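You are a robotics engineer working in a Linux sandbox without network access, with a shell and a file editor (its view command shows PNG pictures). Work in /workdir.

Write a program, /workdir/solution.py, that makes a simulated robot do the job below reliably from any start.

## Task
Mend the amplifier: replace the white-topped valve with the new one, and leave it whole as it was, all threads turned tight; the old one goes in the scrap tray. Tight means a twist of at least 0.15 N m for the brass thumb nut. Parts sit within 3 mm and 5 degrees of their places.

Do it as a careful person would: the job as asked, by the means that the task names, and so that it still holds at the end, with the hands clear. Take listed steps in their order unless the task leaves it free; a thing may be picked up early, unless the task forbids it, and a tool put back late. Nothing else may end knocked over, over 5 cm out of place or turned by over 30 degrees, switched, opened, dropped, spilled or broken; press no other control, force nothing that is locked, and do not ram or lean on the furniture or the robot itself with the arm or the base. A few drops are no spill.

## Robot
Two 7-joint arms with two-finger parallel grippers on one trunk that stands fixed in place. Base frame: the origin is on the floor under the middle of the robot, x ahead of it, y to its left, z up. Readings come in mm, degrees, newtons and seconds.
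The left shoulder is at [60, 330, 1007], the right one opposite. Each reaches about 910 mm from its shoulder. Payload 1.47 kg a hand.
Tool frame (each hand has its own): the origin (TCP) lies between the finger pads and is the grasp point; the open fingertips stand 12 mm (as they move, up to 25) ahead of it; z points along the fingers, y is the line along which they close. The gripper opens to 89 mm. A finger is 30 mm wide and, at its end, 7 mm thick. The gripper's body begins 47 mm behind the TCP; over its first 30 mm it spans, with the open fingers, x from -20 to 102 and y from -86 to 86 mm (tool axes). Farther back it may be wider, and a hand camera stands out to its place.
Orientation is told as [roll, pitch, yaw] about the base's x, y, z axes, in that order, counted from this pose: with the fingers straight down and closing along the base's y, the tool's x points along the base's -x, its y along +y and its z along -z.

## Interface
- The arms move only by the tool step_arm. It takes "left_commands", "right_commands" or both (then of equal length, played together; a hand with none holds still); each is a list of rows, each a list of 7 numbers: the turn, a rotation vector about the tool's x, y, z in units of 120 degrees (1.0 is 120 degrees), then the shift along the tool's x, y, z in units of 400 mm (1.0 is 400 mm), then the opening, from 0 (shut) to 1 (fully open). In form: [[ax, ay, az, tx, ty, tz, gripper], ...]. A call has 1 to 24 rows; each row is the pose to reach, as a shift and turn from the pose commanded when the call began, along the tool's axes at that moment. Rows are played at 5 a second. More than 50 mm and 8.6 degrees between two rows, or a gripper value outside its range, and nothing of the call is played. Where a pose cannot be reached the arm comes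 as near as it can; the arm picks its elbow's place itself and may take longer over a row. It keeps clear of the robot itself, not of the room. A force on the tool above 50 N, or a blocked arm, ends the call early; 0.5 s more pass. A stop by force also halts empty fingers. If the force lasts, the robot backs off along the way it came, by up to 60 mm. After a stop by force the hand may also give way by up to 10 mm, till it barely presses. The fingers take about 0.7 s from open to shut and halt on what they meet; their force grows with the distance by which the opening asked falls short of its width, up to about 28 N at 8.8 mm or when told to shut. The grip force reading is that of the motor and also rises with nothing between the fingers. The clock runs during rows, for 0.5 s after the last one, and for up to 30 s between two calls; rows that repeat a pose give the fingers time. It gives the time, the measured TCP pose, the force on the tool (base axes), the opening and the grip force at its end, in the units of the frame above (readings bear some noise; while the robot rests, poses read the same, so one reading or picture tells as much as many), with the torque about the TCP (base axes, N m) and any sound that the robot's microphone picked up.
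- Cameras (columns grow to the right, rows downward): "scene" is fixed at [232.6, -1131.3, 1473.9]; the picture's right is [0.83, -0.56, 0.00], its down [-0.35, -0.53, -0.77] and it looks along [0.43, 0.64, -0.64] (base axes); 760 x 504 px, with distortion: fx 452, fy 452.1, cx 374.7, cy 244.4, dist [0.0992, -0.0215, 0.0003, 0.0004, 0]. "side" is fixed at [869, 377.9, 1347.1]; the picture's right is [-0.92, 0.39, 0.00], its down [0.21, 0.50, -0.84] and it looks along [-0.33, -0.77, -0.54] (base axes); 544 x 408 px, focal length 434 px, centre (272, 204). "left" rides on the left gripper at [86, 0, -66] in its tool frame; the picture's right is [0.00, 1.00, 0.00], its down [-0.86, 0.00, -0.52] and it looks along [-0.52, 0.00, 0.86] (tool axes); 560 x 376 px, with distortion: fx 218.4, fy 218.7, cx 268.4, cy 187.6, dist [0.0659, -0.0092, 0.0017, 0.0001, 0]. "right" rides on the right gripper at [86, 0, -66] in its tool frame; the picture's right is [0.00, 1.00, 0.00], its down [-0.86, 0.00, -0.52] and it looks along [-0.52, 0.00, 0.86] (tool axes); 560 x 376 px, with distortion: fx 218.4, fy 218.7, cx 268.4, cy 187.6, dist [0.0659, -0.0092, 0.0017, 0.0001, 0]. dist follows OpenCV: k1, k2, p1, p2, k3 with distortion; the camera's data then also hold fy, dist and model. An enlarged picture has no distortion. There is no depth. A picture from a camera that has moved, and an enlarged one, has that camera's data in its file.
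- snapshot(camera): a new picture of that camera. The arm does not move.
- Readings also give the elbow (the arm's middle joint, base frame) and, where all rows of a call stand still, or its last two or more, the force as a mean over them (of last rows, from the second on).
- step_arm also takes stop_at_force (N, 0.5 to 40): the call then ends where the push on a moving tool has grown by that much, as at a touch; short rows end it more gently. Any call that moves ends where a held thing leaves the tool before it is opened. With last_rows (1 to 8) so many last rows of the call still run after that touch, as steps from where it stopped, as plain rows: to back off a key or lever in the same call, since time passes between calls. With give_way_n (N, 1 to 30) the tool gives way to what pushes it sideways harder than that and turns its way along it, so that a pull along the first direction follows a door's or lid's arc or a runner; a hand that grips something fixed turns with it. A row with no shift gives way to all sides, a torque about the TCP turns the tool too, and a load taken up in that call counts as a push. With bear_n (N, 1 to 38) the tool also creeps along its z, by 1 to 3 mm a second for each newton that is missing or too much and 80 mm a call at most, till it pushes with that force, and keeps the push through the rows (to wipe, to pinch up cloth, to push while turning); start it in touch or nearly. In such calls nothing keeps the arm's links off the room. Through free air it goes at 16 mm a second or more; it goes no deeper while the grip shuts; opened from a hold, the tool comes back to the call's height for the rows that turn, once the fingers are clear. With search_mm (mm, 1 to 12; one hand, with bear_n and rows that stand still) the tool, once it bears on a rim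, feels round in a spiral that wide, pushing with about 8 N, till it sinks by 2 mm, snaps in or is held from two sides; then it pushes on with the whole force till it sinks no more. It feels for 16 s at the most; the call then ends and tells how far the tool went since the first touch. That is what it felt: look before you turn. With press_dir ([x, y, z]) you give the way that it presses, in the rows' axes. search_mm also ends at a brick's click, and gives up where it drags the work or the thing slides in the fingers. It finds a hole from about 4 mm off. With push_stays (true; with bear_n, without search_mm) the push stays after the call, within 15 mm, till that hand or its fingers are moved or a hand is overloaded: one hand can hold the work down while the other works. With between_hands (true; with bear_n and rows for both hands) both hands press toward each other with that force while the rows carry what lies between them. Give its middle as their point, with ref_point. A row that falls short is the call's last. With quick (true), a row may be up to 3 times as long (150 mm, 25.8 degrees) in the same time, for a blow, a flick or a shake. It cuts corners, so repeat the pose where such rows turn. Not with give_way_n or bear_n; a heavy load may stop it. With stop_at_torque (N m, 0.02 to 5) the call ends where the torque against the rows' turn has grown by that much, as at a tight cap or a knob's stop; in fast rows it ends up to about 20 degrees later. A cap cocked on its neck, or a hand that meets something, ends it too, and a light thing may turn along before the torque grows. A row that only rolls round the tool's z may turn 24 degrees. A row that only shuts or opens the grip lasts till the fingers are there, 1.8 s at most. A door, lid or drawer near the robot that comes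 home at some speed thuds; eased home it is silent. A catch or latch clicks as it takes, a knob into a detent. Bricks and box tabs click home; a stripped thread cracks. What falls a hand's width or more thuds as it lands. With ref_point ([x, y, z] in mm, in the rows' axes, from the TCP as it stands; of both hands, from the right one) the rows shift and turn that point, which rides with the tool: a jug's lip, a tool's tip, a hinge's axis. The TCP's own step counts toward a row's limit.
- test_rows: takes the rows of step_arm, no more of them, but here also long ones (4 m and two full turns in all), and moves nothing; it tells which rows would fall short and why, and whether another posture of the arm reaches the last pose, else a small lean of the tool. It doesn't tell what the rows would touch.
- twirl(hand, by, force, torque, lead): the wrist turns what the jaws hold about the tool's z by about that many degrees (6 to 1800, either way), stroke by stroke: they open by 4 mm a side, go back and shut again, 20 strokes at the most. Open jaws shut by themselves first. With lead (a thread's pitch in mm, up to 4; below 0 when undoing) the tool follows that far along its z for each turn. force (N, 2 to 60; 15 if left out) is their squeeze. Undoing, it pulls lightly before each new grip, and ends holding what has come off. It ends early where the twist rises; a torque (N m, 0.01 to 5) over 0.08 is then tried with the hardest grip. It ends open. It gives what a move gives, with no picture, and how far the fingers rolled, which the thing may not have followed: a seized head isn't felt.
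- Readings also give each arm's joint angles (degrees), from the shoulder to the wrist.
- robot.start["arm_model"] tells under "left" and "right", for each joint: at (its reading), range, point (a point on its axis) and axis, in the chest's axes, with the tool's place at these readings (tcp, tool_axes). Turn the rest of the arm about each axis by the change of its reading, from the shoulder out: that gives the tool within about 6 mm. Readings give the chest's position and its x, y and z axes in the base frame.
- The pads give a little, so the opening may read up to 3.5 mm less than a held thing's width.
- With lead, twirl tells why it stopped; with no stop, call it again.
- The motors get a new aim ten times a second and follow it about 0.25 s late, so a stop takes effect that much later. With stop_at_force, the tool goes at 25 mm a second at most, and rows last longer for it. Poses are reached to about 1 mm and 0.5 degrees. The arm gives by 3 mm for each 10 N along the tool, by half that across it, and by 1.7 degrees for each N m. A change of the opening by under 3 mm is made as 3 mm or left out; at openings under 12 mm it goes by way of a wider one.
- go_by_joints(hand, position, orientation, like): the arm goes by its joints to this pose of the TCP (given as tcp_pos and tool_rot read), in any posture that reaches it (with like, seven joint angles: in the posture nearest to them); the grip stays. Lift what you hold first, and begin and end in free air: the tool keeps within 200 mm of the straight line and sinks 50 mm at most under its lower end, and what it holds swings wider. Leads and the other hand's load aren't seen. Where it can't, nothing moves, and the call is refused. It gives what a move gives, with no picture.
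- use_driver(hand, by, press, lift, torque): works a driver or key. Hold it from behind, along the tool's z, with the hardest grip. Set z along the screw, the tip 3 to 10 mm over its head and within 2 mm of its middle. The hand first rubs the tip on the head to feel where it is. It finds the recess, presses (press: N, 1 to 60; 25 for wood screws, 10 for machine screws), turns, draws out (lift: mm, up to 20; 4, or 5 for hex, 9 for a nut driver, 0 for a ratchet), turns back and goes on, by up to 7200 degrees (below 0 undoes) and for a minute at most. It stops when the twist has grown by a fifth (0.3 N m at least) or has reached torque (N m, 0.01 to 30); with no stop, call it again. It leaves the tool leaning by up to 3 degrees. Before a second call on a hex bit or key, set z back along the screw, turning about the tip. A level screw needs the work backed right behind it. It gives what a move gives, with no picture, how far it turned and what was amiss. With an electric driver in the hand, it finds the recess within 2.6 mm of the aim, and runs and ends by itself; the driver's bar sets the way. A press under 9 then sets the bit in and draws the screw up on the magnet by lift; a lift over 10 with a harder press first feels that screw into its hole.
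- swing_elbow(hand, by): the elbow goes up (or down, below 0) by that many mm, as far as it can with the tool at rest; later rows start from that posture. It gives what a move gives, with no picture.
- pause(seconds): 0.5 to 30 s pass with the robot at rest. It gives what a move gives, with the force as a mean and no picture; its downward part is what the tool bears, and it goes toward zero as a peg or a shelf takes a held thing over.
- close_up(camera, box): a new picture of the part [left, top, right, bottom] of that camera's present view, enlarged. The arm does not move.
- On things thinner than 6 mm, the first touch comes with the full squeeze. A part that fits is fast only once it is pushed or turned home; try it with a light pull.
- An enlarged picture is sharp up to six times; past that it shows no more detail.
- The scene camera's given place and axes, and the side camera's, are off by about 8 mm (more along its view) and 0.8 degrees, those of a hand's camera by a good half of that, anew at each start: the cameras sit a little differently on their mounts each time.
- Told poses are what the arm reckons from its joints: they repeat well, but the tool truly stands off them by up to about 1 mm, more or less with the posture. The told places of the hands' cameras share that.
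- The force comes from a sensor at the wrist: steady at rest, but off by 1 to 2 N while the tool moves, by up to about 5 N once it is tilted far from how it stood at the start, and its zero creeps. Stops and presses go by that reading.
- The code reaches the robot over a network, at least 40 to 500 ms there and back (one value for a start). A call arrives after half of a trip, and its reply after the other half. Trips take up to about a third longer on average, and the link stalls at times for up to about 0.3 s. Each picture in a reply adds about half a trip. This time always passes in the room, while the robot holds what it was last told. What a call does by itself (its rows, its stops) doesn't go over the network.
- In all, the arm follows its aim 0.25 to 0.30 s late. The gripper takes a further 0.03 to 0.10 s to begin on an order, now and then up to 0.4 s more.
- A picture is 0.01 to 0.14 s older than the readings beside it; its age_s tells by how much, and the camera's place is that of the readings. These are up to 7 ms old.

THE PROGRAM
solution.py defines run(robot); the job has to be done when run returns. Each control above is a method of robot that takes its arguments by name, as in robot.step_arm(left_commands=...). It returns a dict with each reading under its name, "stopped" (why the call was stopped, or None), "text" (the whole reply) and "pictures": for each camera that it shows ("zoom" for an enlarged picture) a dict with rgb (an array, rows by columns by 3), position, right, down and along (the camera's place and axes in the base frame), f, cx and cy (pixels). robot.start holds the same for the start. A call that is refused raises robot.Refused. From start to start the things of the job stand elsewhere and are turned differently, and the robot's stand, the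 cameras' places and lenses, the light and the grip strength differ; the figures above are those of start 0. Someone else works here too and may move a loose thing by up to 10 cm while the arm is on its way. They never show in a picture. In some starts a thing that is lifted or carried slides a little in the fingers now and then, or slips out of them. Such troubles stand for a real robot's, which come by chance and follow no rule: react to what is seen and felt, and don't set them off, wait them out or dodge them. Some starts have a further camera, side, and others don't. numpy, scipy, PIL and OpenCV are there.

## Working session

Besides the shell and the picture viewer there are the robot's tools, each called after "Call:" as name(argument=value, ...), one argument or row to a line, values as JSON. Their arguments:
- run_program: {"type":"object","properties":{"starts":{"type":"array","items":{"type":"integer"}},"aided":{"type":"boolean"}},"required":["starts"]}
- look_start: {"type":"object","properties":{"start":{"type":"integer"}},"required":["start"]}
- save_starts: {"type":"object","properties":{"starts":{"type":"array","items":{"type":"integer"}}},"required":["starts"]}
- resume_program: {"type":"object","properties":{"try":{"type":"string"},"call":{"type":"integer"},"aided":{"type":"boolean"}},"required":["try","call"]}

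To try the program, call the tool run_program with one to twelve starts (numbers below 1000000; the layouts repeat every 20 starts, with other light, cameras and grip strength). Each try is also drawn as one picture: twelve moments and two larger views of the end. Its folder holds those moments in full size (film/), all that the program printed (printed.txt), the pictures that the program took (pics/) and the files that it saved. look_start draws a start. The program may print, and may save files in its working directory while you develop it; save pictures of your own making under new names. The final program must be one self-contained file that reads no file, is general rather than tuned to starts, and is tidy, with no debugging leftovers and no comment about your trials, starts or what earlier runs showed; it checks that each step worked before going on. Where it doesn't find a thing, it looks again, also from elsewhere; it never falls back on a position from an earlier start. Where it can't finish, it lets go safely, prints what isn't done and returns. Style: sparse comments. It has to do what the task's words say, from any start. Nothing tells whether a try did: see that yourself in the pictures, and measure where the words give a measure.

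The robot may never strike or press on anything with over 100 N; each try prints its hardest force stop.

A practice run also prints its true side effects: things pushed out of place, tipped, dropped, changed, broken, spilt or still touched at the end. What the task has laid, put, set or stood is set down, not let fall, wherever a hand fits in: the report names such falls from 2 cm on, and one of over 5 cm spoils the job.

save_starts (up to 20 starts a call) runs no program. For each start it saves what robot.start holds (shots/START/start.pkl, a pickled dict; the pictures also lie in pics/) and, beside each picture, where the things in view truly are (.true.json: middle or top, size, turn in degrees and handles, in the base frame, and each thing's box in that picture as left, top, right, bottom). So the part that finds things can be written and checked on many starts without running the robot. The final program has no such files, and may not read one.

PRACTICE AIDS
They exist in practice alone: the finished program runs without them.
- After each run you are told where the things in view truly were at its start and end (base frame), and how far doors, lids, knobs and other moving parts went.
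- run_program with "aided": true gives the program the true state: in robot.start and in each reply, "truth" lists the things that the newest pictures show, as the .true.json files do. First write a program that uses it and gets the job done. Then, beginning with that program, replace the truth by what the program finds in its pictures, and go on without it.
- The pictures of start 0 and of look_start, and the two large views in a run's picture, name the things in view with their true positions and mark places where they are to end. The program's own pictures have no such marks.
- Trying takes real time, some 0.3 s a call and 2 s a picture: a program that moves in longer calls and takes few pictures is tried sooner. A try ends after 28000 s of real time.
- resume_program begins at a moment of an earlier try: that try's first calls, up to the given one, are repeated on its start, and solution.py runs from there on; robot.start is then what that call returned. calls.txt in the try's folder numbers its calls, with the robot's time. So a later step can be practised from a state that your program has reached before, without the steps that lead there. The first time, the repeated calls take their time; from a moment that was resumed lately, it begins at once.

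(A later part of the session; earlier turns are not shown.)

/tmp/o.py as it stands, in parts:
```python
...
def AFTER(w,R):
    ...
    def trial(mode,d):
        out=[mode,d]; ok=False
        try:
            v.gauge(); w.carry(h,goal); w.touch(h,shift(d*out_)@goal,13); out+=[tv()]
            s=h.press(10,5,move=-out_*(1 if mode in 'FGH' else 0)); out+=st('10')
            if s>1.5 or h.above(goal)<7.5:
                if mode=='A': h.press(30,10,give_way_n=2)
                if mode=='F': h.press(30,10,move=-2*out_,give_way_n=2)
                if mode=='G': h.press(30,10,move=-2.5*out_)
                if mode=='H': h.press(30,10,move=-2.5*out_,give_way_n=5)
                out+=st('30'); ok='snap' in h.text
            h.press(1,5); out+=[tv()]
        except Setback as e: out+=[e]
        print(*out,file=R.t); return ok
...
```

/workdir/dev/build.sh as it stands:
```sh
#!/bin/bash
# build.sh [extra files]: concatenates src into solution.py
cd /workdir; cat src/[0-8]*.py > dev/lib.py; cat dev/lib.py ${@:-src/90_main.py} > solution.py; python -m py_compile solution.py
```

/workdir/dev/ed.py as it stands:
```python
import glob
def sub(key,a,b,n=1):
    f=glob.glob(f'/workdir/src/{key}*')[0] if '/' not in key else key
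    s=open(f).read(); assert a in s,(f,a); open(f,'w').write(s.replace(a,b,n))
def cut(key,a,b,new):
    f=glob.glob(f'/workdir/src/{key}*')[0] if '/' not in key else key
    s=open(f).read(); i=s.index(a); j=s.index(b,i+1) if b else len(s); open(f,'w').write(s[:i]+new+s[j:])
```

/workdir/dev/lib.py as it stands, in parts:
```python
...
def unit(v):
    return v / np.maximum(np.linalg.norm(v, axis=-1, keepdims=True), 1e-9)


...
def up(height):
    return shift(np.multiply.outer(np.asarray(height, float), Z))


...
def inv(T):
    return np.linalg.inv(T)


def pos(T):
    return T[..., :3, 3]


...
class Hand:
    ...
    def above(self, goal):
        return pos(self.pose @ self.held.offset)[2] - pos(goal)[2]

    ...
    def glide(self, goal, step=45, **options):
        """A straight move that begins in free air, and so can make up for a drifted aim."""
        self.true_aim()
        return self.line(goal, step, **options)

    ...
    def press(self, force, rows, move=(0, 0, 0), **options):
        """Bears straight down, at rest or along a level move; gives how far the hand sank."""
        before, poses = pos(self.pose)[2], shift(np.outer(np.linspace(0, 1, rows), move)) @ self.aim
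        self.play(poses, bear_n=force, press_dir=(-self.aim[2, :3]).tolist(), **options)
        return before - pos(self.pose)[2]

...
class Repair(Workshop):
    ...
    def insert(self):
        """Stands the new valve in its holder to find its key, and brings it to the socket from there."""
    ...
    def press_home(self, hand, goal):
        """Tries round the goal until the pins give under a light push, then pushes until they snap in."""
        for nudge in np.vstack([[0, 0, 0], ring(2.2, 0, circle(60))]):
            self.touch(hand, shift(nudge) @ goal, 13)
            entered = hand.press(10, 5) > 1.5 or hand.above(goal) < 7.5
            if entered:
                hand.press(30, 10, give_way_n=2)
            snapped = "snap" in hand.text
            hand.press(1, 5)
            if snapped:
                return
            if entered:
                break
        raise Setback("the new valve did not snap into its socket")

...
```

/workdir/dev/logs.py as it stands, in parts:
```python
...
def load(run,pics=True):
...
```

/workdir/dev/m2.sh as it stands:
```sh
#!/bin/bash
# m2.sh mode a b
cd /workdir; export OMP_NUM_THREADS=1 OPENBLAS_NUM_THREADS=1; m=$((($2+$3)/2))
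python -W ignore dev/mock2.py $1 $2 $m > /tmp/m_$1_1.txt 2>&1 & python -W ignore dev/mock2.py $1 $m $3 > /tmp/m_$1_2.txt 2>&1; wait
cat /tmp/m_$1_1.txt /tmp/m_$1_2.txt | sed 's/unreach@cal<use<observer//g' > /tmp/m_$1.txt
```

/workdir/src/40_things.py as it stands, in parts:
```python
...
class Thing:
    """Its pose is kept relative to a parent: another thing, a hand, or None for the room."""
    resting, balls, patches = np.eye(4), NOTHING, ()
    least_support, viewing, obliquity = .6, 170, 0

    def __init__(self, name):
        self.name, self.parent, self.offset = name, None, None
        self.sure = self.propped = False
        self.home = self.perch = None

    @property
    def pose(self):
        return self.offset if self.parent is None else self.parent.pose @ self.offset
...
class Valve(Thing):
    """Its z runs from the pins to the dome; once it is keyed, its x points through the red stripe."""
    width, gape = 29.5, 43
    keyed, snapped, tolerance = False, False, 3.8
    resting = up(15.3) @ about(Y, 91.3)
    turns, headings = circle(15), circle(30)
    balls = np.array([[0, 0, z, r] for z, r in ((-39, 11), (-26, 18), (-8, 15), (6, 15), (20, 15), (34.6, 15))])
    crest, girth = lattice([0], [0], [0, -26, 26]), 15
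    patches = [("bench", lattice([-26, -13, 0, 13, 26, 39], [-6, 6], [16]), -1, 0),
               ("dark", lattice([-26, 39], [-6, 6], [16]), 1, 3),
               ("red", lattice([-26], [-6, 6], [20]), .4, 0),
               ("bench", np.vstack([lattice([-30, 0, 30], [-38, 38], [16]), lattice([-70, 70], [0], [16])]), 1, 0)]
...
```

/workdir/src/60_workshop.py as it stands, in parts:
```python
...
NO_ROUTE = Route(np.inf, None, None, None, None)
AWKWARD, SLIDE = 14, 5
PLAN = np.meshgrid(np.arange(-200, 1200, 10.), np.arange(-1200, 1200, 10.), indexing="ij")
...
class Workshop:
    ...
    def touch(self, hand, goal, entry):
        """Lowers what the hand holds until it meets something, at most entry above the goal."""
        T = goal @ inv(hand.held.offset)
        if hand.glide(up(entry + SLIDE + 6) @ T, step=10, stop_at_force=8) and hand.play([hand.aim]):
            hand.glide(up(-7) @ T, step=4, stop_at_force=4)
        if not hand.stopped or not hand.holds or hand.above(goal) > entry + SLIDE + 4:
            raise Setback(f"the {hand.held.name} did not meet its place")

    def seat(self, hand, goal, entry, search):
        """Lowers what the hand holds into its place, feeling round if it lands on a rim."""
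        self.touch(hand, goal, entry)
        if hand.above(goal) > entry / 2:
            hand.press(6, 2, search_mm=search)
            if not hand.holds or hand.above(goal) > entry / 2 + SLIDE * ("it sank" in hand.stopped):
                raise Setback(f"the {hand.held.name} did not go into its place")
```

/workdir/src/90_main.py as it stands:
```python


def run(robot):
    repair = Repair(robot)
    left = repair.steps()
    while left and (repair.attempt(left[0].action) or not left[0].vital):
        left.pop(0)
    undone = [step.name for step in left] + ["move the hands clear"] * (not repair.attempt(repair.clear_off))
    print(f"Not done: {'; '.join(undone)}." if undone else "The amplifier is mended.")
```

```bash
cd /workdir; cat src/10_geometry.py src/20_arm.py; ls src
```

```text
"""Replace the white-topped valve of a valve amplifier. Lengths are in mm, angles in degrees."""
import collections
import copy
import functools
import itertools

import cv2
import numpy as np
from scipy.spatial.transform import Rotation

X, Y, Z = np.eye(3)
BENCH = 740.0
JAWS = 88.8
NOTHING = np.zeros((0, 4))


class Setback(Exception):
    """A step did not work."""


# ---------------------------------------------------------------- poses (4 x 4, often stacked)

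def unit(v):
    return v / np.maximum(np.linalg.norm(v, axis=-1, keepdims=True), 1e-9)


def shift(v):
    v = np.asarray(v, float)
    T = np.tile(np.eye(4), v.shape[:-1] + (1, 1))
    T[..., :3, 3] = v
    return T


def turn(rotvec):
    v = np.asarray(rotvec, float)
    T = np.tile(np.eye(4), v.shape[:-1] + (1, 1))
    T[..., :3, :3] = Rotation.from_rotvec(v.reshape(-1, 3), degrees=True).as_matrix().reshape(v.shape + (3,))
    return T


def about(axis, angle):
    return turn(np.multiply.outer(np.asarray(angle, float), axis))


def up(height):
    return shift(np.multiply.outer(np.asarray(height, float), Z))


def flat(x, y, z, yaw=0.0):
    return shift(np.stack(np.broadcast_arrays(x, y, z), -1)) @ about(Z, yaw)


def inv(T):
    return np.linalg.inv(T)


def pos(T):
    return T[..., :3, 3]


def apply(T, points):
    return np.asarray(points, float) @ np.swapaxes(T[..., :3, :3], -1, -2) + pos(T)[..., None, :]


def rotvec(T):
    return Rotation.from_matrix(T[:3, :3]).as_rotvec(degrees=True)


def azimuth(v):
    return np.degrees(np.arctan2(v[..., 1], v[..., 0]))


def yaw_of(T):
    return azimuth(T[..., :3, 0])


def slant(T):
    return np.degrees(np.arccos(np.clip(T[..., 2, 2], -1, 1)))


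def wrap(angle):
    return (angle + 180) % 360 - 180


def gap(A, B):
    return np.linalg.norm(pos(A) - pos(B), axis=-1)


def swing(A, B):
    return np.degrees(np.arccos(np.clip((np.sum(A[..., :3, :3] * B[..., :3, :3], (-1, -2)) - 1) / 2, -1, 1)))


def between(A, B, shares):
    shares = np.asarray(shares, float)[:, None]
    return shift(shares * (pos(B) - pos(A))) @ A @ turn(shares * rotvec(inv(A) @ B))


def back(T, distance):
    """A tool pose drawn back along the fingers."""
    return T @ up(-np.asarray(distance, float))


def ring(radius, height, angles):
    a = np.radians(angles)
    return np.stack(np.broadcast_arrays(radius * np.cos(a), radius * np.sin(a), height), -1)


def grid(*axes):
    return [a.ravel() for a in np.meshgrid(*axes, indexing="ij")]


def lattice(xs, ys, zs):
    return np.stack(grid(xs, ys, zs), -1).astype(float)


def circle(step):
    return np.arange(-180., 180, step)


DOWN = about(Y, 180)


# ---------------------------------------------------------------- the arms

def tip_reach(opening):
    return np.sqrt(55 ** 2 - (opening / 2 - 9) ** 2) - 29.8


def hand_balls(opening):
    """Balls (x, y, z, radius) that cover fingers, gripper and camera, in the tool frame."""
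    tip = tip_reach(opening)
    balls = [(0, 0, -125, 60), (0, 0, -180, 58), (86, 0, -74, 27), (62, 0, -115, 25)]
    for side in (-1, 1):
        balls += [(0, side * 24, -84, 32), (0, side * (opening / 4 + 31), tip / 2 - 76, 19)]
        for back, out, r in ((3.5, 3.5, 3.5), (13, 4.5, 4.5), (23, 6, 6), (33, 8, 8), (45, 14, 11), (59, 23, 13)):
            balls += [(x * (17 - r), side * (opening / 2 + out), tip - back, r) for x in (-1, 0, 1)]
    return np.array(balls)


def placed(T, balls):
    centres = apply(T, balls[:, :3])
    return np.concatenate([centres, np.broadcast_to(balls[:, 3:], centres.shape[:-1] + (1,))], -1)


def beside(x, y, prism):
    """Level distance from a prism: (x, y, yaw, half length, half width, corner radius, top)."""
    px, py, yaw, hx, hy, r, _ = prism
    c, s, dx, dy = np.cos(np.radians(yaw)), np.sin(np.radians(yaw)), x - px, y - py
    return np.hypot(np.maximum(abs(c * dx + s * dy) - hx, 0), np.maximum(abs(c * dy - s * dx) - hy, 0)) - r


def clearance(balls, prisms):
    x, y, z, radius = np.moveaxis(balls, -1, 0)
    least = np.full(x.shape, 1000.0)
    for prism in prisms:
        least = np.minimum(least, np.hypot(np.maximum(beside(x, y, prism), 0), np.maximum(z - prism[6], 0)))
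    return (least - radius).min(-1)


def ground(x, y, prisms):
    return np.max([np.full(np.shape(x), BENCH)] + [(beside(x, y, prism) <= 0) * prism[6] for prism in prisms], 0)


def headroom(balls):
    return (balls[..., 2] - balls[..., 3]).min(-1) - BENCH


class Chain:
    """Kinematics of one arm; solved with the elbow in the arm's upright plane."""

    def __init__(self, model, chest):
        self.limits = np.array(model["range"], float)
        self.points = np.array(model["point"]) + chest
        self.axes = unit(np.array(model["axis"]))
        self.tool = shift(np.array(model["tcp"]) + chest)
        self.tool[:3, :3] = Rotation.from_matrix(np.array(model["tool_axes"]).T).as_matrix()
        links = self.links(-np.array(model["at"]))
        self.points = np.array([apply(T, [p])[0] for T, p in zip(links, self.points)])
        self.axes = np.round([T[:3, :3] @ a for T, a in zip(links, self.axes)])
        self.tool = links[-1] @ self.tool
        self.shoulder = self.points[0]

    def links(self, q):
        T, out = np.eye(4), []
        for i in range(7):
            T = T @ shift(self.points[i]) @ about(self.axes[i], q[..., i]) @ shift(-self.points[i])
            out.append(T)
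        return out

    def place(self, q):
        """The tool's pose, and balls that cover forearm and wrist."""
        links = self.links(q)
        elbow, wrist, knuckle = (apply(links[i], self.points[i:i + 1]) for i in (3, 5, 6))
        centres = np.concatenate([elbow + k * (wrist - elbow) for k in (0, .3, .6, 1)] + [knuckle], -2)
        radii = np.broadcast_to(np.array([[85], [70], [75], [80], [62.]]), centres.shape[:-1] + (1,))
        return links[-1] @ self.tool, np.concatenate([centres, radii], -1)

    def solve(self, T):
        """Joint angles for stacked poses, and a cost of each posture (infinite if out of reach)."""
        upper, fore = self.points[3] - self.shoulder, self.points[5] - self.points[3]
        offset = pos(self.tool) - self.points[5]
        a, b = np.linalg.norm(upper), np.linalg.norm(fore)
        z, p = T[..., :3, 2], pos(T) - self.shoulder
        hinge = unit(np.cross(z, np.cross(np.cross(Z, p - offset[2] * z), z)))
        for _ in range(14):
            wrist = p - offset[2] * z - offset[0] * np.cross(hinge, z)
            out, far = unit(wrist * [1, 1, 0]), np.linalg.norm(wrist, axis=-1)
            bend = np.arccos(np.clip((far ** 2 - a * a - b * b) / (2 * a * b), -1, 1))
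            lift = np.arccos(wrist[..., 2] / far) - np.arctan2(b * np.sin(bend), a + b * np.cos(bend))
            pitch = (lift + bend - np.arctan2(fore[0], fore[2]))[..., None]
            forearm, normal = out * np.sin(pitch) + Z * np.cos(pitch), np.cross(Z, out)
            step = np.cross(z, forearm)
            miss = np.sum(hinge * forearm, -1)
            step = unit(step * np.sign(np.sum(step * hinge, -1, keepdims=True)))
            used, hinge = hinge, unit(hinge + .6 * step * np.minimum(1, 30 * abs(miss))[..., None])

        def angle(u, v, axis):
            return np.arctan2(np.sum(np.cross(u, v) * axis, -1), np.sum(u * v, -1))

        q2 = lift - np.arctan2(upper[0], upper[2])
        q = np.degrees(np.stack([np.arctan2(out[..., 1], out[..., 0]), q2, 0 * q2, pitch[..., 0] - q2,
                                 angle(normal, used, forearm), angle(forearm, z, used),
                                 angle(used, -T[..., :3, 1], z)], -1)) * self.axes.sum(-1)
        room = np.minimum(q - self.limits[:, 0], self.limits[:, 1] - q).min(-1)
        fine = (far < a + b - 5) & (far > 230) & (abs(miss) < .01) & (room > 22) & (q[..., 1] > -65)
        stretch = np.clip((far - (a + b - 45)) / 40, 0, 1)
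        cost = 2.5 * stretch ** 2 + 3 * stretch ** 10 + (q[..., 6] / 150) ** 4 + (q[..., 4] / 90) ** 2
        return q, np.where(fine, cost + np.exp(-(q[..., 5] / 15) ** 2), np.inf)

10_geometry.py
20_arm.py
30_view.py
32_edges.py
40_things.py
50_hand.py
60_workshop.py
70_repair.py
90_main.py
```

```bash
cd /workdir; python - <<'E'
import sys; sys.path.insert(0,'dev')
from ed import *
sub('60',"AWKWARD, SLIDE = 14, 5","AWKWARD = 14")
sub('60','''        T = goal @ inv(hand.held.offset)
        if hand.glide(up(entry + SLIDE + 6) @ T''','''        T, slide = goal @ inv(hand.held.offset), hand.held.slide
        if hand.glide(up(entry + slide + 6) @ T''')
sub('60',"hand.above(goal) > entry + SLIDE + 4","hand.above(goal) > entry + slide + 4")
sub('60','entry / 2 + SLIDE * ("it sank"','entry / 2 + hand.held.slide * ("it sank"')
sub('40',"    least_support, viewing, obliquity = .6, 170, 0\n","    least_support, viewing, obliquity, slide = .6, 170, 0, 5\n")
sub('40',"    width, gape = 29.5, 43\n","    width, gape, slide = 29.5, 43, 10\n")
E
sed -i 's/v.gauge(); //' /tmp/o.py
dev/build.sh dev/rec.py dev/main.py dev/x_res.py /tmp/o.py; (dev/m2.sh plain 0 20 > /dev/null 2>&1 &) ; ls runs | tail -8
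```

```text
023_start56
023_start57
023_start58
023_start59
024_start56
025_start52
026_start52
027_start52
```

Call:
resume_program(
  try="023_start52",
  call=245,
  aided=true,
)

```text
start 52: the program ran to its end; ended at 995 s after 314 calls; force stops 0; side effects: poweramp valve b is still touched; picture: runs/028_start52/film.png
truly, at the start (base frame, mm): valve power amplifier middle [705.0, 186.0, 821.0], turned -66.0 degrees; retaining bar middle [668.0, 169.0, 884.0], turned -66.0 degrees; valve middle [653.0, 202.0, 840.0], turned -66.0 degrees; valve middle [554.0, -137.0, 755.0], turned -6.0 degrees; brass thumb nut middle [635.0, 244.0, 897.0], turned -66.0 degrees; brass thumb nut middle [702.0, 94.0, 897.0], turned -66.0 degrees; white-topped valve middle [683.0, 136.0, 840.0], turned -66.0 degrees; poweramp scrap top [657.0, 496.0, 744.0], turned -123.0 degrees; power amplifier presence knob middle [669.0, 41.0, 771.0], turned to 100.0 degrees (shut 0.0, open 270.0); power amplifier level knob middle [650.0, 82.0, 771.0], turned to 100.0 degrees (shut 0.0, open 270.0); valve holder middle [682.0, -151.0, 752.0], turned -65.0 degrees
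truly, at the end (base frame, mm): valve power amplifier middle [705.0, 186.0, 821.0], turned -66.0 degrees; retaining bar middle [723.0, 619.0, 746.0], turned -30.0 degrees; valve middle [653.0, 202.0, 840.0], turned -66.0 degrees; valve middle [683.0, 136.0, 885.0], turned -65.0 degrees; brass thumb nut middle [640.0, 382.0, 746.0], turned 88.0 degrees; brass thumb nut middle [640.0, -39.0, 746.0], turned 102.0 degrees; white-topped valve middle [665.0, 485.0, 759.0], turned 20.0 degrees; poweramp scrap top [657.0, 496.0, 744.0], turned -123.0 degrees; power amplifier level knob middle [650.0, 82.0, 771.0], turned to 100.0 degrees (shut 0.0, open 270.0); power amplifier presence knob middle [669.0, 41.0, 771.0], turned to 100.0 degrees (shut 0.0, open 270.0); valve holder middle [682.0, -151.0, 752.0], turned -65.0 degrees; amplifier leaflet middle [992.0, 0.0, 873.0], turned -96.0 degrees; scrap tray middle [657.0, 496.0, 755.0], turned -123.0 degrees
truly, parts that move: power amplifier presence knob turns from 0 (shut) to 270 (open) degrees: 100 at the start, 100 to 100 on the way, 100 at the end; power amplifier level knob turns from 0 (shut) to 270 (open) degrees: 100 at the start, 100 to 100 on the way, 100 at the end
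done, calls 314
```

```bash
cd /workdir; grep -E "^(A|F|G|H) |^lean" runs/028_start52/trace.txt | cut -c1-260
```

```text
A 0 [ 0. -0. 10.] y-66.0 t1 | 10 [ 1.  -0.3  6.2] 0.3 [-1.  -0.1  6.7]  | 30 [ 5.2 -1.5  2.7] 2.2 [-1.7 -1.2 29.6]  [ 0. -0.  4.] y-67.0 t0
A -1.5 [-1.  0.  8.] y-67.0 t1 | 10 [-0.1  0.3  5.2] 0.6 [0.2 0.4 7.4]  | 30 [ 1.3  0.1 -1.2] 2.5 [-2.8  0.4 29.1] SNAP [-0.  1.  0.] y-67.0 t1
A 1.2 [ 2. -1. 13.] y-68.0 t2 | 10 [ 3.   0.9 13.2] 0.7 [-1.6 -0.1  9.1]  [ 2. -1. 13.] y-68.0 t2
A -1.5 [-1.  0.  9.] y-68.0 t2 | 10 [-0.9  1.1  6.1] 0.4 [-2.5  0.5  8.7]  | 30 [ 0.1  0.8 -0.9] 2.8 [-2.1  0.2 28.5] SNAP [-1.  0.  0.] y-68.0 t2
A -1.2 [-2. -1. 12.] y-71.0 t5 | 10 [ 0.2 -0.3 21.4] 0.4 [-2.3 -0.6 10.1]  [-2. -1. 12.] y-71.0 t5
A -1.5 [-1. -1. 13.] y-71.0 t5 | 10 [ 0.5 -0.3 21.5] 0.5 [-2.4  0.4 10.2]  [-1. -1. 13.] y-71.0 t5
A -0.5 [-1. -1. 12.] y-71.0 t5 | 10 [ 1.   0.5 21.5] 0.3 [-1.6 -0.5  9.9]  [-1.  0. 12.] y-71.0 t4
A -2.5 [-2.  1.  9.] y-71.0 t3 | 10 [-1.1  0.8 15.2] 0.5 [-2.4  0.3  8.5]  | 30 [ 1.8 -0.5  8.2] 2.3 [-1.5 -0.3 27.7] SNAP [-1.  0.  0.] y-71.0 t2
F 0 [-1.  0.  9.] y-70.0 t2 | 10 [1.4 0.1 5.5] 0.1 [-2.5 -0.5  8.2]  | 30 [ 1.9 -0.5 -1.4] 2.8 [-3.  -0.5 29.2] SNAP [-1.  0.  0.] y-70.0 t2
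F 1.2 [-0.  1. 10.] y-70.0 t1 | 10 [0.6 0.3 5.4] 0.2 [-1.9 -0.5  7.4]  | 30 [ 1.4  0.3 -1.3] 2.7 [-2.7 -1.  28.5] SNAP [-1.  0.  0.] y-71.0 t2
F -1.2 [-1.  0.  8.] y-70.0 t1 | 10 [-0.8  0.5  5.4] 0.3 [-2.1 -0.2  8.3]  | 30 [-0.1  0.5 -1.4] 3.0 [-1.7 -0.1 27.8] SNAP [-1.  0.  0.] y-71.0 t2
G 0 [-1.  0. 10.] y-71.0 t2 | 10 [-0.8  0.2  5.6] 0.3 [-2.9 -0.3  7.4]  | 30 [ 2.  -0.4 -1.2] 1.9 [-7.  -0.9 29.1] SNAP [-0.  1.  0.] y-71.0 t1
G 1.2 [ 0. -0. 11.] y-72.0 t1 | 10 [ 0.7 -0.3  5.4] 0.2 [-2.  -1.   6.1]  | 30 [ 3.7 -0.9 -1. ] 1.8 [-5.9 -2.2 29.9] SNAP [ 0. -0.  0.] y-72.0 t0
G -1.2 [-1. -1.  8.] y-72.0 t1 | 10 [-1.1  0.1  4.7] 0.2 [-2.6  0.8  8.8]  | 30 [ 1.6 -0.  -1.5] 2.0 [-4.8  0.2 29. ] SNAP [-1.  0.  0.] y-72.0 t1
H 0 [-1.  0. 10.] y-72.0 t2 | 10 [ 0.1 -0.5  5.4] 0.2 [-2.2  0.1  6.4]  | 30 [ 2.8 -0.5 -1.4] 1.9 [-6.3 -0.3 30.1] SNAP [-0.  1.  0.] y-72.0 t1
H 1.2 [ 1.  0. 12.] y-72.0 t2 | 10 [ 1.4 -0.2  5.6] 0.3 [-0.4 -0.3  5. ]  | 30 [ 4.6 -1.4 -0.5] 2.1 [-4.6 -1.7 29.4] SNAP [-0.  1.  1.] y-72.0 t0
H -1.2 [-1. -1. 11.] y-71.0 t2 | 10 [-1.  -0.   4.4] 0.5 [-0.6 -0.2  6.8]  | 30 [ 1.2  0.1 -2.2] 2.3 [-3.9 -1.2 28.7] SNAP [-0.  1.  0.] y-71.0 t1
A -1 [-1.  0.  9.] y-71.0 t2 | 10 [-0.5  0.3  5.6] 0.3 [-2.9  0.3  8.8]  | 30 [ 1.2  0.5 -1. ] 3.0 [-2.8  0.4 28.4] SNAP [-0.  1.  0.] y-71.0 t1
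lean 42
A 0 [-0.  1.  9.] y-71.0 t1 | 10 [ 0.3 -0.   5.2] 0.2 [-2.7  0.3  7.9]  | 30 [ 0.7  0.3 -1.4] 1.6 [-1.  -0.3 29.2] SNAP [-0.  1.  0.] y-71.0 t1
A 1.2 [ 0. -0. 11.] y-71.0 t0 | 10 [ 0.7 -0.2  6.3] 0.3 [-3.6  0.4  7.6]  | 30 [ 0.5  0.2 -0.5] 1.9 [-2.   0.5 28.5] SNAP [-0.  1.  0.] y-71.0 t1
A -1.2 [-1.  0.  8.] y-70.0 t2 | 10 [-0.5  0.6  5.6] 0.5 [-1.5  0.3  8.3]  | 30 [ 0.8 -0.6 -0.7] 1.2 [-1.2 -0.3 28.7] SNAP [-0.  1.  0.] y-70.0 t1
F 0 [ 0. -0. 11.] y-70.0 t0 | 10 [ 0.  -0.   5.8] 0.3 [-1.6  0.8  6.4]  | 30 [ 0.2  0.6 -1.2] 1.5 [-1.2  0.1 29.2] SNAP [-0.  1.  0.] y-69.0 t1
F 1.2 [ 0. -0. 11.] y-69.0 t1 | 10 [ 0.5 -0.6  6.1] 0.5 [-1.8 -0.2  6.7]  | 30 [ 0.3  0.1 -0.7] 1.6 [-0.9  0.1 29.1] SNAP [-0.  1.  0.] y-69.0 t1
F -1.2 [-1. -1.  8.] y-69.0 t0 | 10 [-0.7 -0.1  6.3] 0.3 [-1.2  1.1  8.8]  | 30 [ 0.3  0.2 -0.1] 1.4 [-0.6  0.9 28.7] SNAP [-0.  1.  0.] y-68.0 t1
G 0 [-0.  1.  9.] y-68.0 t1 | 10 [-0.1  0.1  6.1] 0.7 [-1.1  0.5  7.7]  | 30 [ 0.8 -0.1  0. ] 1.0 [-5.9  0.6 28.9] SNAP [ 0. -0.  0.] y-68.0 t0
G 1.2 [ 1.  1. 11.] y-68.0 t0 | 10 [0.4 0.1 6.2] 0.4 [-1.8 -0.   7.1]  | 30 [ 0.9 -0.1 -0.5] 1.1 [-6.7 -0.4 28.3] SNAP [ 0. -0.  0.] y-68.0 t0
G -1.2 [-1. -1.  9.] y-68.0 t0 | 10 [-0.5  0.8  5.7] 0.5 [-0.8  0.3  8.7]  | 30 [ 0.4  0.3 -0.5] 1.2 [-3.9  0.2 28.4] SNAP [ 0. -0.  0.] y-68.0 t0
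H 0 [ 0. -0.  8.] y-68.0 t0 | 10 [-0.1 -0.1  6. ] 0.1 [-1.7  0.5  9.2]  | 30 [ 0.6  0.5 -0.3] 1.2 [-3.2  0.6 29.1] SNAP [-0.  1.  0.] y-68.0 t0
H 1.2 [ 0. -0. 11.] y-66.0 t1 | 10 [ 1.  -0.8 14.3] 0.5 [-1.7 -0.5  6.3]  | 30 [ 1.3 -0.4  7.6] 1.5 [-5.1  0.4 28.5] SNAP [ 0. -0.  0.] y-65.0 t0
H -1.2 [-1. -1.  8.] y-65.0 t1 | 10 [-0.9  0.2  5.6] 0.6 [-0.9  0.8  8.5]  | 30 [ 0.3  0.4 -0.8] 1.5 [-1.3  0.9 28.4] SNAP [-0.  1.  0.] y-65.0 t0
```

```bash
cd /workdir; sed -n 1,30p dev/logs.py; ls runs | cut -c1-3 | uniq -c | tail -12
```

```text
import pickle,glob,cv2,numpy as np
def load(run,pics=True):
    d=sorted(glob.glob(f'/workdir/runs/{run}'))[0]; out=[]
    with open(d+'/log.pkl','rb') as f:
        while True:
            try: r=pickle.load(f)
            except Exception: break
            if pics:
                for p in r[3]['pictures'].values(): p['rgb']=cv2.imdecode(p['rgb'],1)
            out.append(r)
    return out
class Fake:
    def __init__(s,L): s.camera=L.CAMERA; s.pose=None; s.opening=88.8; s.offsets=[]; s.calibrated=False; s.load=L.NOTHING
def views(run,L):
    """list of (n,view,cam,kind,stack,tag,truth)"""
    H={h:Fake(L) for h in('left','right')}; out=[]; truth=None
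    for n,name,k,o,st,tag in load(run):
        for h in H:
            if h+'_tcp_pos' in o:
                T=L.shift(o[h+'_tcp_pos']); T[:3,:3]=L.Rotation.from_euler('xyz',o[h+'_tool_rot'],degrees=True).as_matrix()@L.DOWN[:3,:3]; H[h].pose=T; H[h].opening=o[h+'_opening']; H[h].name=h
        truth=o.get('truth') or truth
        for c,p in o['pictures'].items():
            cam=k.get('camera',c); v=L.View(p,H.get(cam)); v.n,v.cam,v.kind,v.stack,v.tag,v.truth=n,cam,c,st,tag,truth
            out.append(v)
    return out
def true(v,name): return [t for t in v.truth if t['name']==name]
def sheet(ims,cols,name='a'):
    h=max(i.shape[0] for i in ims); w=max(i.shape[1] for i in ims); out=np.zeros((h*-(-len(ims)//cols),w*cols,3),np.uint8)
    for i,im in enumerate(ims):
        if im.ndim==2: im=np.dstack([im]*3)
      1 017
      1 018
      1 019
      8 020
     12 021
     10 022
     12 023
      1 024
      1 025
      1 026
      1 027
      1 028
```

```bash
cd /workdir; cat > /tmp/drift.py <<'E'
import sys,glob,os; sys.path.insert(0,'dev')
from logs import *
from scipy.spatial.transform import Rotation as Ro
for d in sorted(glob.glob('runs/02[0-3]_*')):
    try: L=load(os.path.basename(d),False)
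    except Exception as e: continue
    prev=None; out=[]
    for n,name,k,o,st,tag in L:
        if 'left_tcp_pos' not in o: continue
        if 'press_home' in st and k.get('bear_n') in (10,28,30):
            h='left' if 'left_commands' in k else 'right'
            p=np.array(o[h+'_tcp_pos']); q=np.array(prev[h+'_tcp_pos']); sh=np.array([60,330*(1 if h=='left' else -1),0])
            u=(p-sh)*[1,1,0]; r=np.linalg.norm(u); u/=r; s=np.cross([0,0,1],u); F=np.array(o[h+'_contact_force'])
            z=Ro.from_euler('xyz',o[h+'_tool_rot'],degrees=True).as_matrix()[2,2]
            if not out: out=['r%.0f lean%.0f'%(r,np.degrees(np.arccos(z)))]
            out.append('%d:[%.1f %.1f %.1f]F[%.0f %.0f]%s'%(k['bear_n'],(p-q)@u,(p-q)@s,(p-q)[2],F@u,F@s,'S' if 'snap' in o.get('text','') else ''))
        prev=o
    if out: print(d[5:],*out[:7])
E
python /tmp/drift.py | cut -c1-200
```

```text
021_start20 r604 lean16 10:[-0.4 -0.4 -5.0]F[-2 0] 30:[0.4 -0.6 -6.9]F[-3 0]S
021_start21 r325 lean0 10:[-0.0 0.5 -4.9]F[-3 0] 30:[-0.4 -0.2 -6.5]F[-3 -1]S
021_start24 r636 lean0 10:[0.4 -0.1 -3.4]F[-3 -1] 30:[-0.3 0.6 -7.1]F[-3 -0]S
021_start25 r564 lean0 10:[0.8 -0.4 -2.8]F[-4 0] 30:[-1.0 -0.5 -6.2]F[-2 0]S
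021_start26 r706 lean8 10:[0.8 0.5 -5.3]F[-3 1] 30:[1.6 1.2 -6.2]F[-2 1]S
021_start27 r602 lean8 10:[0.3 0.2 -2.6]F[-4 0] 30:[0.0 0.3 -6.5]F[-3 -1]S
021_start28 r587 lean0 10:[0.4 -0.7 -2.8]F[-3 -2] 30:[-0.7 0.0 -6.4]F[-1 -1]S
021_start29 r481 lean0 10:[0.5 -0.1 -2.8]F[-4 -0] 30:[-0.4 0.7 -6.2]F[-1 -0]S
021_start30 r651 lean7 10:[0.1 0.2 -5.1]F[-3 -1] 30:[-0.4 -0.1 -6.9]F[-3 0]S
021_start31 r702 lean8 10:[0.2 -0.0 -2.7]F[-3 -0] 30:[-0.3 -0.3 -6.5]F[-3 -0]S
022_start22 r599 lean0 10:[0.7 -0.5 -3.0]F[-4 -0] 30:[0.1 0.2 -6.2]F[-2 1]S
022_start23 r582 lean0 10:[0.8 0.0 -2.9]F[-4 0] 30:[-1.1 -0.5 -6.2]F[-1 -0]S
022_start33 r615 lean0 10:[1.4 0.2 0.0]F[-1 0] 10:[1.7 0.3 0.1]F[-2 1] 10:[0.9 -0.2 -0.1]F[-1 1] 10:[0.6 0.1 0.0]F[-2 1] 10:[0.3 0.1 0.0]F[-4 0] 10:[-0.1 0.2 -1.6]F[-6 2]
022_start39 r627 lean0 10:[0.4 0.3 -3.5]F[-4 -1] 30:[-0.8 -0.4 -6.6]F[-4 -1]S
023_start40 r603 lean16 10:[0.6 -0.0 -4.5]F[-3 0] 30:[0.8 -0.0 -6.4]F[-2 1]S
023_start41 r324 lean0 10:[-0.2 0.0 -6.0]F[-3 1] 30:[-1.0 0.1 -6.4]F[-2 -1]S
023_start50 r651 lean8 10:[0.3 0.0 -4.6]F[-2 0] 30:[-0.2 0.4 -6.7]F[-3 1]S
023_start51 r703 lean8 10:[0.3 -0.3 -2.5]F[-2 -0] 30:[0.3 0.1 -6.3]F[-3 -0]S
023_start52 r647 lean24 10:[0.4 -0.1 -3.3]F[-2 0] 30:[3.5 -1.4 -3.1]F[-1 -0] 10:[0.4 -0.2 0.0]F[-2 0] 10:[0.5 0.9 -0.2]F[-1 -0] 10:[0.4 -0.1 -0.1]F[-2 -0] 10:[1.4 -0.1 0.0]F[-2 -1]
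023_start53 r613 lean0 10:[0.3 -0.5 -2.4]F[-4 1] 30:[-0.3 -0.0 -6.4]F[-2 1]S
023_start54 r602 lean16 10:[0.2 -0.4 -2.9]F[-3 -0] 30:[1.8 -0.8 -6.0]F[-5 -0]S
023_start55 r625 lean0 10:[0.3 -0.0 -4.2]F[-4 -0] 30:[-0.1 0.2 -6.9]F[-3 0]S
023_start56 r740 lean16 10:[0.4 0.2 -2.1]F[-4 0] 30:[0.8 0.5 -6.1]F[-5 -0]S
023_start57 r690 lean1 10:[0.3 0.2 0.0]F[-6 -1] 10:[0.1 0.0 0.0]F[-2 0] 10:[0.4 0.3 -3.4]F[-0 -0] 30:[1.2 -0.7 -6.7]F[-2 -0]S
023_start58 r605 lean0 10:[0.1 -0.0 -4.6]F[-4 -0] 30:[-0.2 0.4 -6.6]F[-3 0]S
023_start59 r628 lean0 10:[0.2 0.3 -4.6]F[-5 -1] 30:[-1.2 -0.8 -6.9]F[-1 -1]S
```

```bash
cd /workdir; python - <<'E'
import sys; sys.path.insert(0,'dev')
from ed import *
sub('70','''        """Tries round the goal until the pins give under a light push, then pushes until they snap in."""
''','''        """Tries round the goal until the pins give under a light push, then pushes until they snap in."""
        inward = unit((hand.chain.shoulder - pos(goal)) * [1, 1, 0])  # a pushing arm bends outward
''')
sub('70',"hand.press(10, 5) > 1.5","hand.press(10, 5, inward) > 1.5")
sub('70',"hand.press(30, 10, give_way_n=2)","hand.press(30, 10, 2 * inward, give_way_n=2)")
E
sleep 240; cat /tmp/m_plain_1.txt /tmp/m_plain_2.txt | cut -c1-220
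```

```text
plain 0 L0 FAILED stand the new valve in its holder 124 42s unreach@cal<use<observer nR90 nR65 nR65 nR65 nR65 nR65  {'the new valve did not meet its place': 5}
plain 1 L1 FAILED stand the new valve in its holder 116 42s nR35 nR45 nR45 nR45 nR45  {'the new valve did not meet its place': 5}
plain 2 L2 FAILED stand the new valve in its holder 133 36s unreach@cal<use<observer nR90 nR110 nR65 nR55 nR55 nR55  {'the new valve did not meet its place': 5}
plain 3 L3 FAILED stand the new valve in its holder 114 33s unreach@cal<use<observer nR35 nR35 nR35 nR35 nR35  {'the new valve did not meet its place': 5}
plain 4 L4 FAILED stand the new valve in its holder 124 43s unreach@cal<use<observer nR65 nR65 nR65 nR65 nR65  {'the new valve did not meet its place': 5}
plain 5 L5 FAILED stand the new valve in its holder 121 35s nR65 nR65 nR65 nR65 nR65  {'the new valve did not meet its place': 5}
plain 6 L6 FAILED stand the new valve in its holder 123 31s unreach@cal<use<observer nR35 nR35 nR35 nR35 nR35  {'the new valve did not meet its place': 5}
plain 7 L7 FAILED stand the new valve in its holder 138 39s unreach@cal<use<observer nL130 nR65 nR65 nR65 nR65 nR65  {'the new valve did not meet its place': 5}
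plain 8 L8 FAILED stand the new valve in its holder 122 32s unreach@cal<use<observer nR65 nR65 nR65 nR65 nR65  {'the new valve did not meet its place': 5}
plain 9 L9 FAILED stand the new valve in its holder 102 27s nR65 nR65 nR65 nR65 nR65  {'the new valve did not meet its place': 5}
plain 10 L10 FAILED stand the new valve in its holder 202 70s unreach@cal<use<observer nR90 nR78 nR130 nR78 nR130 nR78 nR130 nR78 nR130 nR78  {'the new valve did not meet its place': 5}
plain 11 L11 FAILED stand the new valve in its holder 123 39s unreach@cal<use<observer nR65 nR65 nR65 nR65 nR65  {'the new valve did not meet its place': 5}
plain 12 L12 FAILED stand the new valve in its holder 118 34s unreach@cal<use<observer nR65 nR65 nR65 nR65 nR65  {'the new valve did not meet its place': 5}
plain 13 L13 FAILED stand the new valve in its holder 126 39s nR110 nR65 nR65 nR65 nR65 nR65  {'the new valve did not meet its place': 5}
plain 14 L14 FAILED stand the new valve in its holder 139 65s unreach@cal<use<observer nL110 nL65 nL65 nL65 nL65 nL65  {'the new valve did not meet its place': 5}
plain 15 L15 FAILED stand the new valve in its holder 119 27s nR35 nR35 nR35 nR35 nR35  {'the new valve did not meet its place': 5}
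plain 16 L16 FAILED stand the new valve in its holder 124 36s unreach@cal<use<observer nR65 nR65 nR65 nR65 nR65  {'the new valve did not meet its place': 5}
plain 17 L17 FAILED stand the new valve in its holder 118 29s unreach@cal<use<observer nR65 nR65 nR65 nR65 nR65  {'the new valve did not meet its place': 5}
plain 18 L18 FAILED stand the new valve in its holder 105 20s unreach@cal<use<observer nR90 nR90 nR90 nR90 nR90  {'the new valve did not meet its place': 5}
plain 19 L19 FAILED stand the new valve in its holder 117 23s nR65 nR65 nR65 nR65 nR65  {'the new valve did not meet its place': 5}
```

```bash
cd /workdir; cat dev/mock.py dev/mock2.py | cut -c1-260
```

```text
"""kinematic mock: checks logic and planning, not vision"""
import sys,time,pickle,traceback; sys.path.insert(0,'/workdir/dev')
import numpy as np, lib as L; from lib import *
LAY=pickle.load(open('/workdir/dev/lay2.pkl','rb'))
def stack():
    f=sys._getframe(1); o=[]
    while f: o.append(f.f_code.co_name); f=f.f_back
    return o
class Mock:
    class Refused(Exception): pass
    def __init__(s,n):
        s.start=pickle.load(open(f'/workdir/shots/{n%20}/start.pkl','rb')); s.o={k:v for k,v in s.start.items() if k!='pictures'}; s.n=0; s.turned=0; s.hook=lambda *a:None; s.log=[]
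    def put(s,h,T,q=None):
        H=s.H[h]
        if q is None:
            q,c=H.chain.solve(T[None]); q=q[0]
            if c[0]==np.inf: s.log.append('unreach@'+'<'.join(stack()[4:7]))
        s.o[h+'_tcp_pos']=pos(T).tolist(); s.o[h+'_tool_rot']=Rotation.from_matrix((T@DOWN)[:3,:3]).as_euler('xyz',degrees=True).tolist(); s.o[h+'_joint angles']=list(q); s.T[h]=T
    def go_by_joints(s,hand,position,orientation,like):
        T=shift(position); T[:3,:3]=Rotation.from_euler('xyz',orientation,degrees=True).as_matrix()@DOWN[:3,:3]; s.put(hand,T,like); s.n+=1
        return s.reply(hand,None)
    def reply(s,h,stopped):
        return dict(s.o,stopped=s.hook(s,h,stack()) or stopped,text='heard: snap' if 'press_home' in stack() else '')
    def step_arm(s,**k):
        h='left' if 'left_commands' in k else 'right'; rows=np.array(k[h+'_commands']); st=stack(); s.n+=1; stopped=None
        d=np.diff(np.vstack([np.zeros(7),rows]),axis=0)
        assert len(rows)<=24 and np.linalg.norm(d[:,3:6],axis=1).max()*400<=50 and rows[:,6].max()<=1, st
        for a,b in zip(np.vstack([np.zeros(7),rows]),rows):
            v=rotvec(inv(turn(a[:3]*120))@turn(b[:3]*120)); assert np.linalg.norm(v)<=8.6 or (np.linalg.norm(v[:2])<.7 and abs(v[2])<=24),(v,st)
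        r=rows[-1]; T=s.T[h]@shift(r[3:6]*400)@turn(r[:3]*120); s.o[h+'_wrist_torque']=[0,0,.3*('tighten' in st)]
        if 'stop_at_force' in k:
            if 'undo' in st:
                s.turned+=1
                if 'unscrew' not in st or s.turned%3: T,stopped=s.T[h],'force'
            elif 'lay' in st and k['stop_at_force']==3: T,stopped=up(16)@T,'force'
            elif 'drag' in st and k['stop_at_force']==3: T,stopped=up(6)@T,'force'
            elif 'touch' in st: T,stopped=up(7)@T,'force'
            
        if 'stop_at_torque' in k and min(n.height for n in s.w.nuts if gap(n.pose,T)<60)<.3: stopped='torque'; T=s.T[h]@shift(rows[2,3:6]*400)@turn(rows[2,:3]*120)
        s.put(h,T)
        if r[6]>0: s.o[h+'_opening']=r[6]*JAWS
        elif 'drag' in st: s.o[h+'_opening']=0
        elif s.H[h].jaws>0: s.o[h+'_opening']=min((t for t in s.w.things if hasattr(t,'width') and t.offset is not None),key=lambda t:gap(t.pose@up(10*isinstance(t,Nut)),T@up(15))).width
        return s.reply(h,stopped)
    def picture(s,c):
        p=dict(s.start['pictures'][c]); p['rgb']=p['rgb']*0; s.n+=1
        if c in s.T:
            C=s.T[c]@CAMERA; p.update(position=pos(C),right=C[:3,0],down=C[:3,1],along=C[:3,2])
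        return p
    def snapshot(s,camera): return dict(pictures={camera:s.picture(camera)})
    def close_up(s,camera,box): return dict(pictures=dict(zoom=s.picture(camera)))
real_seek,real_over=L.seek,L.overhead
def setup(n):
    R=Mock(n); w=Repair(R); R.w=w; R.H={h.name:h for h in w.hands}; R.T={h.name:h.pose for h in w.hands}; l=LAY[n%20]
    F=lambda p,d=0:flat(p[0],p[1],BENCH,p[2]+d)
    R.true={w.amp:F(l['amp'],-90),w.tray:F(l['tray'],90),w.holder:F(l['holder']),w.new:F(l['new'],-90)@w.new.resting}
    def seek(views,patches,yaws,*a,**k):
        for t,T in R.true.items():
            if t.patches is patches: return flat(*pos(T)[:2],BENCH,azimuth(T[:3,2]) if isinstance(t,Valve) else yaw_of(T)),.9
        return real_seek(views,patches,yaws,*a,**k)
    L.seek=seek; L.overhead=lambda views,*a,**k:real_over([v for v in views if v.rgb.any()],*a,**k)
    def fit(t,v,reach):
        if t in R.true and t.parent is None:
            return (R.true[t],.9) if gap(R.true[t],t.pose)<reach+8 else (t.pose,.1)
        return t.pose,.9
    Thing.fit=Nut.fit=Valve.fit=fit; Valve.stripe=lambda t,v:0. if t.keyed or abs(wrap(yaw_of(t.pose)-yaw_of(w.amp.pose)))<5 or getattr(t,'seen',0) else setattr(t,'seen',1) or 37.*n%360
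    def cal(s,h,*a):
        h.set_jaws(JAWS); p=apply(s.amp.pose,[[0,0,110]])[0]
        assert sum(h.face(p,230,25,azimuth(p-h.chain.shoulder)+d) for d in(-120,-40,40,120))>2
        h.calibrated=s.amp.sure=True; s.amp.put(R.true[s.amp])
    Workshop.calibrate=cal; Repair.whiteness=lambda s,k:k[1,3]
    lift=Workshop.lift
    def lift2(h,t,*a): R.true.pop(t,None); R.log.append('%s%s%.0f'%(t.name[0],h.name[0].upper(),slant(inv(inv(t.pose)@h.pose)@DOWN))); lift(w,h,t,*a)
    w.lift=lift2
    return R,w
def go(n,prep=None):
    R,w=setup(n); t0=time.time()
    if prep: prep(R,w)
    try:
        for name,step,vital in w.steps()+[Step('clear',w.clear_off)]:
            if not w.attempt(step) and vital: raise Setback()
        res='ok'
    except Setback as e: res='FAILED %s: %s'%(name,e)
    except Exception: res='CRASH '+name+traceback.format_exc()[-700:]
    print(n,res,R.n,'calls %.0fs'%(time.time()-t0),*R.log,flush=True)
if __name__=='__main__':
    for n in sys.argv[1:] or range(20): go(int(n))
"""planning under disturbances: mock2.py MODE seed0 seed1;  MODE in plain, shift, move, drop"""
import sys,io,contextlib; sys.path.insert(0,'/workdir/dev')
from mock import *
BARE=pickle.load(open('/workdir/dev/bare.pkl','rb'))
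GX,GY=np.meshgrid(np.arange(-200,1200,10.),np.arange(-1200,1200,10.),indexing='ij')
def ghost(t,T):
    g=copy.copy(t); g.put(T); g.propped=False; return g
def foot(t,T):
    if len(t.balls) and not isinstance(t,Amplifier): return placed(T,t.balls)*[1,1,0,1]
    p=np.vstack([apply(flat(x,y,0,a),lattice(np.linspace(-hx,hx,5),np.linspace(-hy,hy,7),[0])) for x,y,a,hx,hy,r,_ in ghost(t,T).prisms()])
    return np.c_[p,np.full(len(p),3.)]
def play(mode,seed):
    n=seed%20; rng=np.random.default_rng(seed); R,w=setup(n); notes=[]
    inland=10*cv2.distanceTransform(np.uint8(BARE[n]),cv2.DIST_L2,5)
    def truth(t): return R.true[t] if t in R.true else t.pose if t.offset is not None else None
    def others(t): return [p for o in w.things if o is not t and not o.in_hand and truth(o) is not None and (o in R.true or o.parent is None) for p in ghost(o,truth(o)).prisms()]
    def free(t,T,m):
        b=foot(t,T); return clearance(b,others(t))>m and (sample(inland,(b[:,1::-1]+[1200,200])/10)-b[:,3]).min()>0
    def nudge(t,r,a,m=12):
        T0=truth(t)
        for _ in range(200):
            T=shift(ring(rng.uniform(r/2.5,r),0,rng.uniform(0,360)))@shift(pos(T0))@about(Z,rng.uniform(-a,a))@shift(-pos(T0))@T0
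            if free(t,T,m): R.true[t]=T; return True
    nudge(w.amp,4,1.5,0)
    if mode=='shift':
        nudge(w.amp,25,8)
        for t in (w.tray,w.holder,w.new): nudge(t,80,40)
    first=dict(R.true); bare=BARE[n].copy()
    for t,T in first.items(): bare&=np.min([beside(GX,GY,p) for p in ghost(t,T).prisms()],0)>(14 if t is w.amp else 5)
    L.overhead=lambda views,kind,x,*a,**k: bare.astype(np.float32) if kind=='bench' and x.shape==bare.shape else real_over([v for v in views if v.rgb.any()],kind,x,*a,**k)
    def seek(views,patches,yaws,area=None,*a,**k):
        for t,T in R.true.items():
            if t.patches is patches and not (isinstance(t,Nut) and t.sure):
                x,y,z=pos(T) if not isinstance(t,Nut) else apply(T,[[0,0,6.5]])[0]
                if area and not(area[0]<x<area[1] and area[2]<y<area[3]): break
                return flat(x,y,BENCH,azimuth(T[:3,2]) if isinstance(t,Valve) else yaw_of(T)),.9
        return real_seek(views,patches,yaws,*a,**k) if area is None else (np.eye(4),0)
    L.seek=seek
    def fit(t,v,reach):
        if t in R.true and t.parent is None:
            near=gap(R.true[t],t.pose)<reach+(16 if reach>10 else 3) or isinstance(t,Nut) and reach>10 and np.linalg.norm(pos(R.true[t]-t.pose)[:2])<25
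            T=R.true[t]@about(Z,circle(1) if isinstance(t,(Nut,Valve)) and reach<10 else [0])
            return (T[swing(T,t.pose).argmin()],.9) if near else (t.pose,.1)
        return t.pose,.9
    Thing.fit=Nut.fit=Valve.fit=fit; w.perched=lambda *a:False
    take0,carry0=w.take,w.carry; left=[2]
    def take(t,route):
        if mode=='move' and t.parent is None and left[0] and rng.random()<.4 and nudge(t,100,20): left[0]-=1; notes.append('MOVED '+t.name)
        take0(t,route)
    def carry(h,goal,*a):
        t=h.held
        if mode=='drop' and left[0] and rng.random()<.25:
            for _ in range(300):
                p=pos(t.pose)+rng.random()*(pos(goal)-pos(t.pose))+rng.normal(0,30,3); k=rng.integers(3)
                if isinstance(t,Nut): T=flat(*p[:2],BENCH,rng.uniform(0,360))@[np.eye(4),up(11.5)@about(Y,90),up(13)@DOWN][k]
                else: T=flat(*p[:2],BENCH,rng.uniform(0,360) if isinstance(t,Valve) else yaw_of(t.pose)+rng.normal(0,20))@t.resting
                if free(t,T,2):
                    left[0]-=1; R.true[t]=T; h.opening=R.o[h.name+'_opening']=0.; h.jaws=0
                    notes.append('DROP %s %s tilt %.0f gap %.0f'%(t.name,np.round(pos(T)[:2]),slant(T),clearance(foot(t,T),others(t)))); raise Setback('dropped')
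        carry0(h,goal,*a)
    drag0=w.drag
    def drag(t):
        p=t.pose; r=drag0(t); notes.append('DRAG %s %s %.0f'%(t.name,r,gap(p,t.pose)))
        if r: R.true[t]=shift(pos(t.pose-p))@R.true.get(t,p)
        return r
    w.take,w.carry,w.drag=take,carry,drag
    t0=time.time(); out=io.StringIO(); res='ok'
    try:
        with contextlib.redirect_stdout(out):
            for name,step,vital in w.steps()+[Step('clear',w.clear_off)]:
                if not w.attempt(step,5) and vital: res='FAILED '+name; break
    except Exception: res='CRASH '+name+traceback.format_exc()[-700:]
    sb=collections.Counter(l[9:] for l in out.getvalue().splitlines() if 'dropped' not in l and 'no longer' not in l)
    print(mode,seed,'L%d'%n,res,R.n,'%.0fs'%(time.time()-t0),*R.log,notes or '',dict(sb) or '',flush=True); Workshop.lift=LIFT
    return R,w
LIFT=Workshop.lift
if __name__=='__main__':
    for s in range(int(sys.argv[2]),int(sys.argv[3])): play(sys.argv[1],s)
```

```bash
cd /workdir; sed -i "s/elif 'touch' in st: T,stopped/elif 'touch' in st and k['stop_at_force']==4: T,stopped/" dev/mock.py; dev/build.sh; python -W ignore dev/mock2.py plain 12 13 | cut -c1-200; (dev/m2.sh plain 0 20 > /dev/null 2>&1 &); wc solution.py
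```

```text
plain 12 L12 ok 344 44s unreach@cal<use<observer nR65 fL0 sL0 bL10 oL20 nR0 nL24 bL10 sL0 fL0  
 1937 10750 90016 solution.py
```

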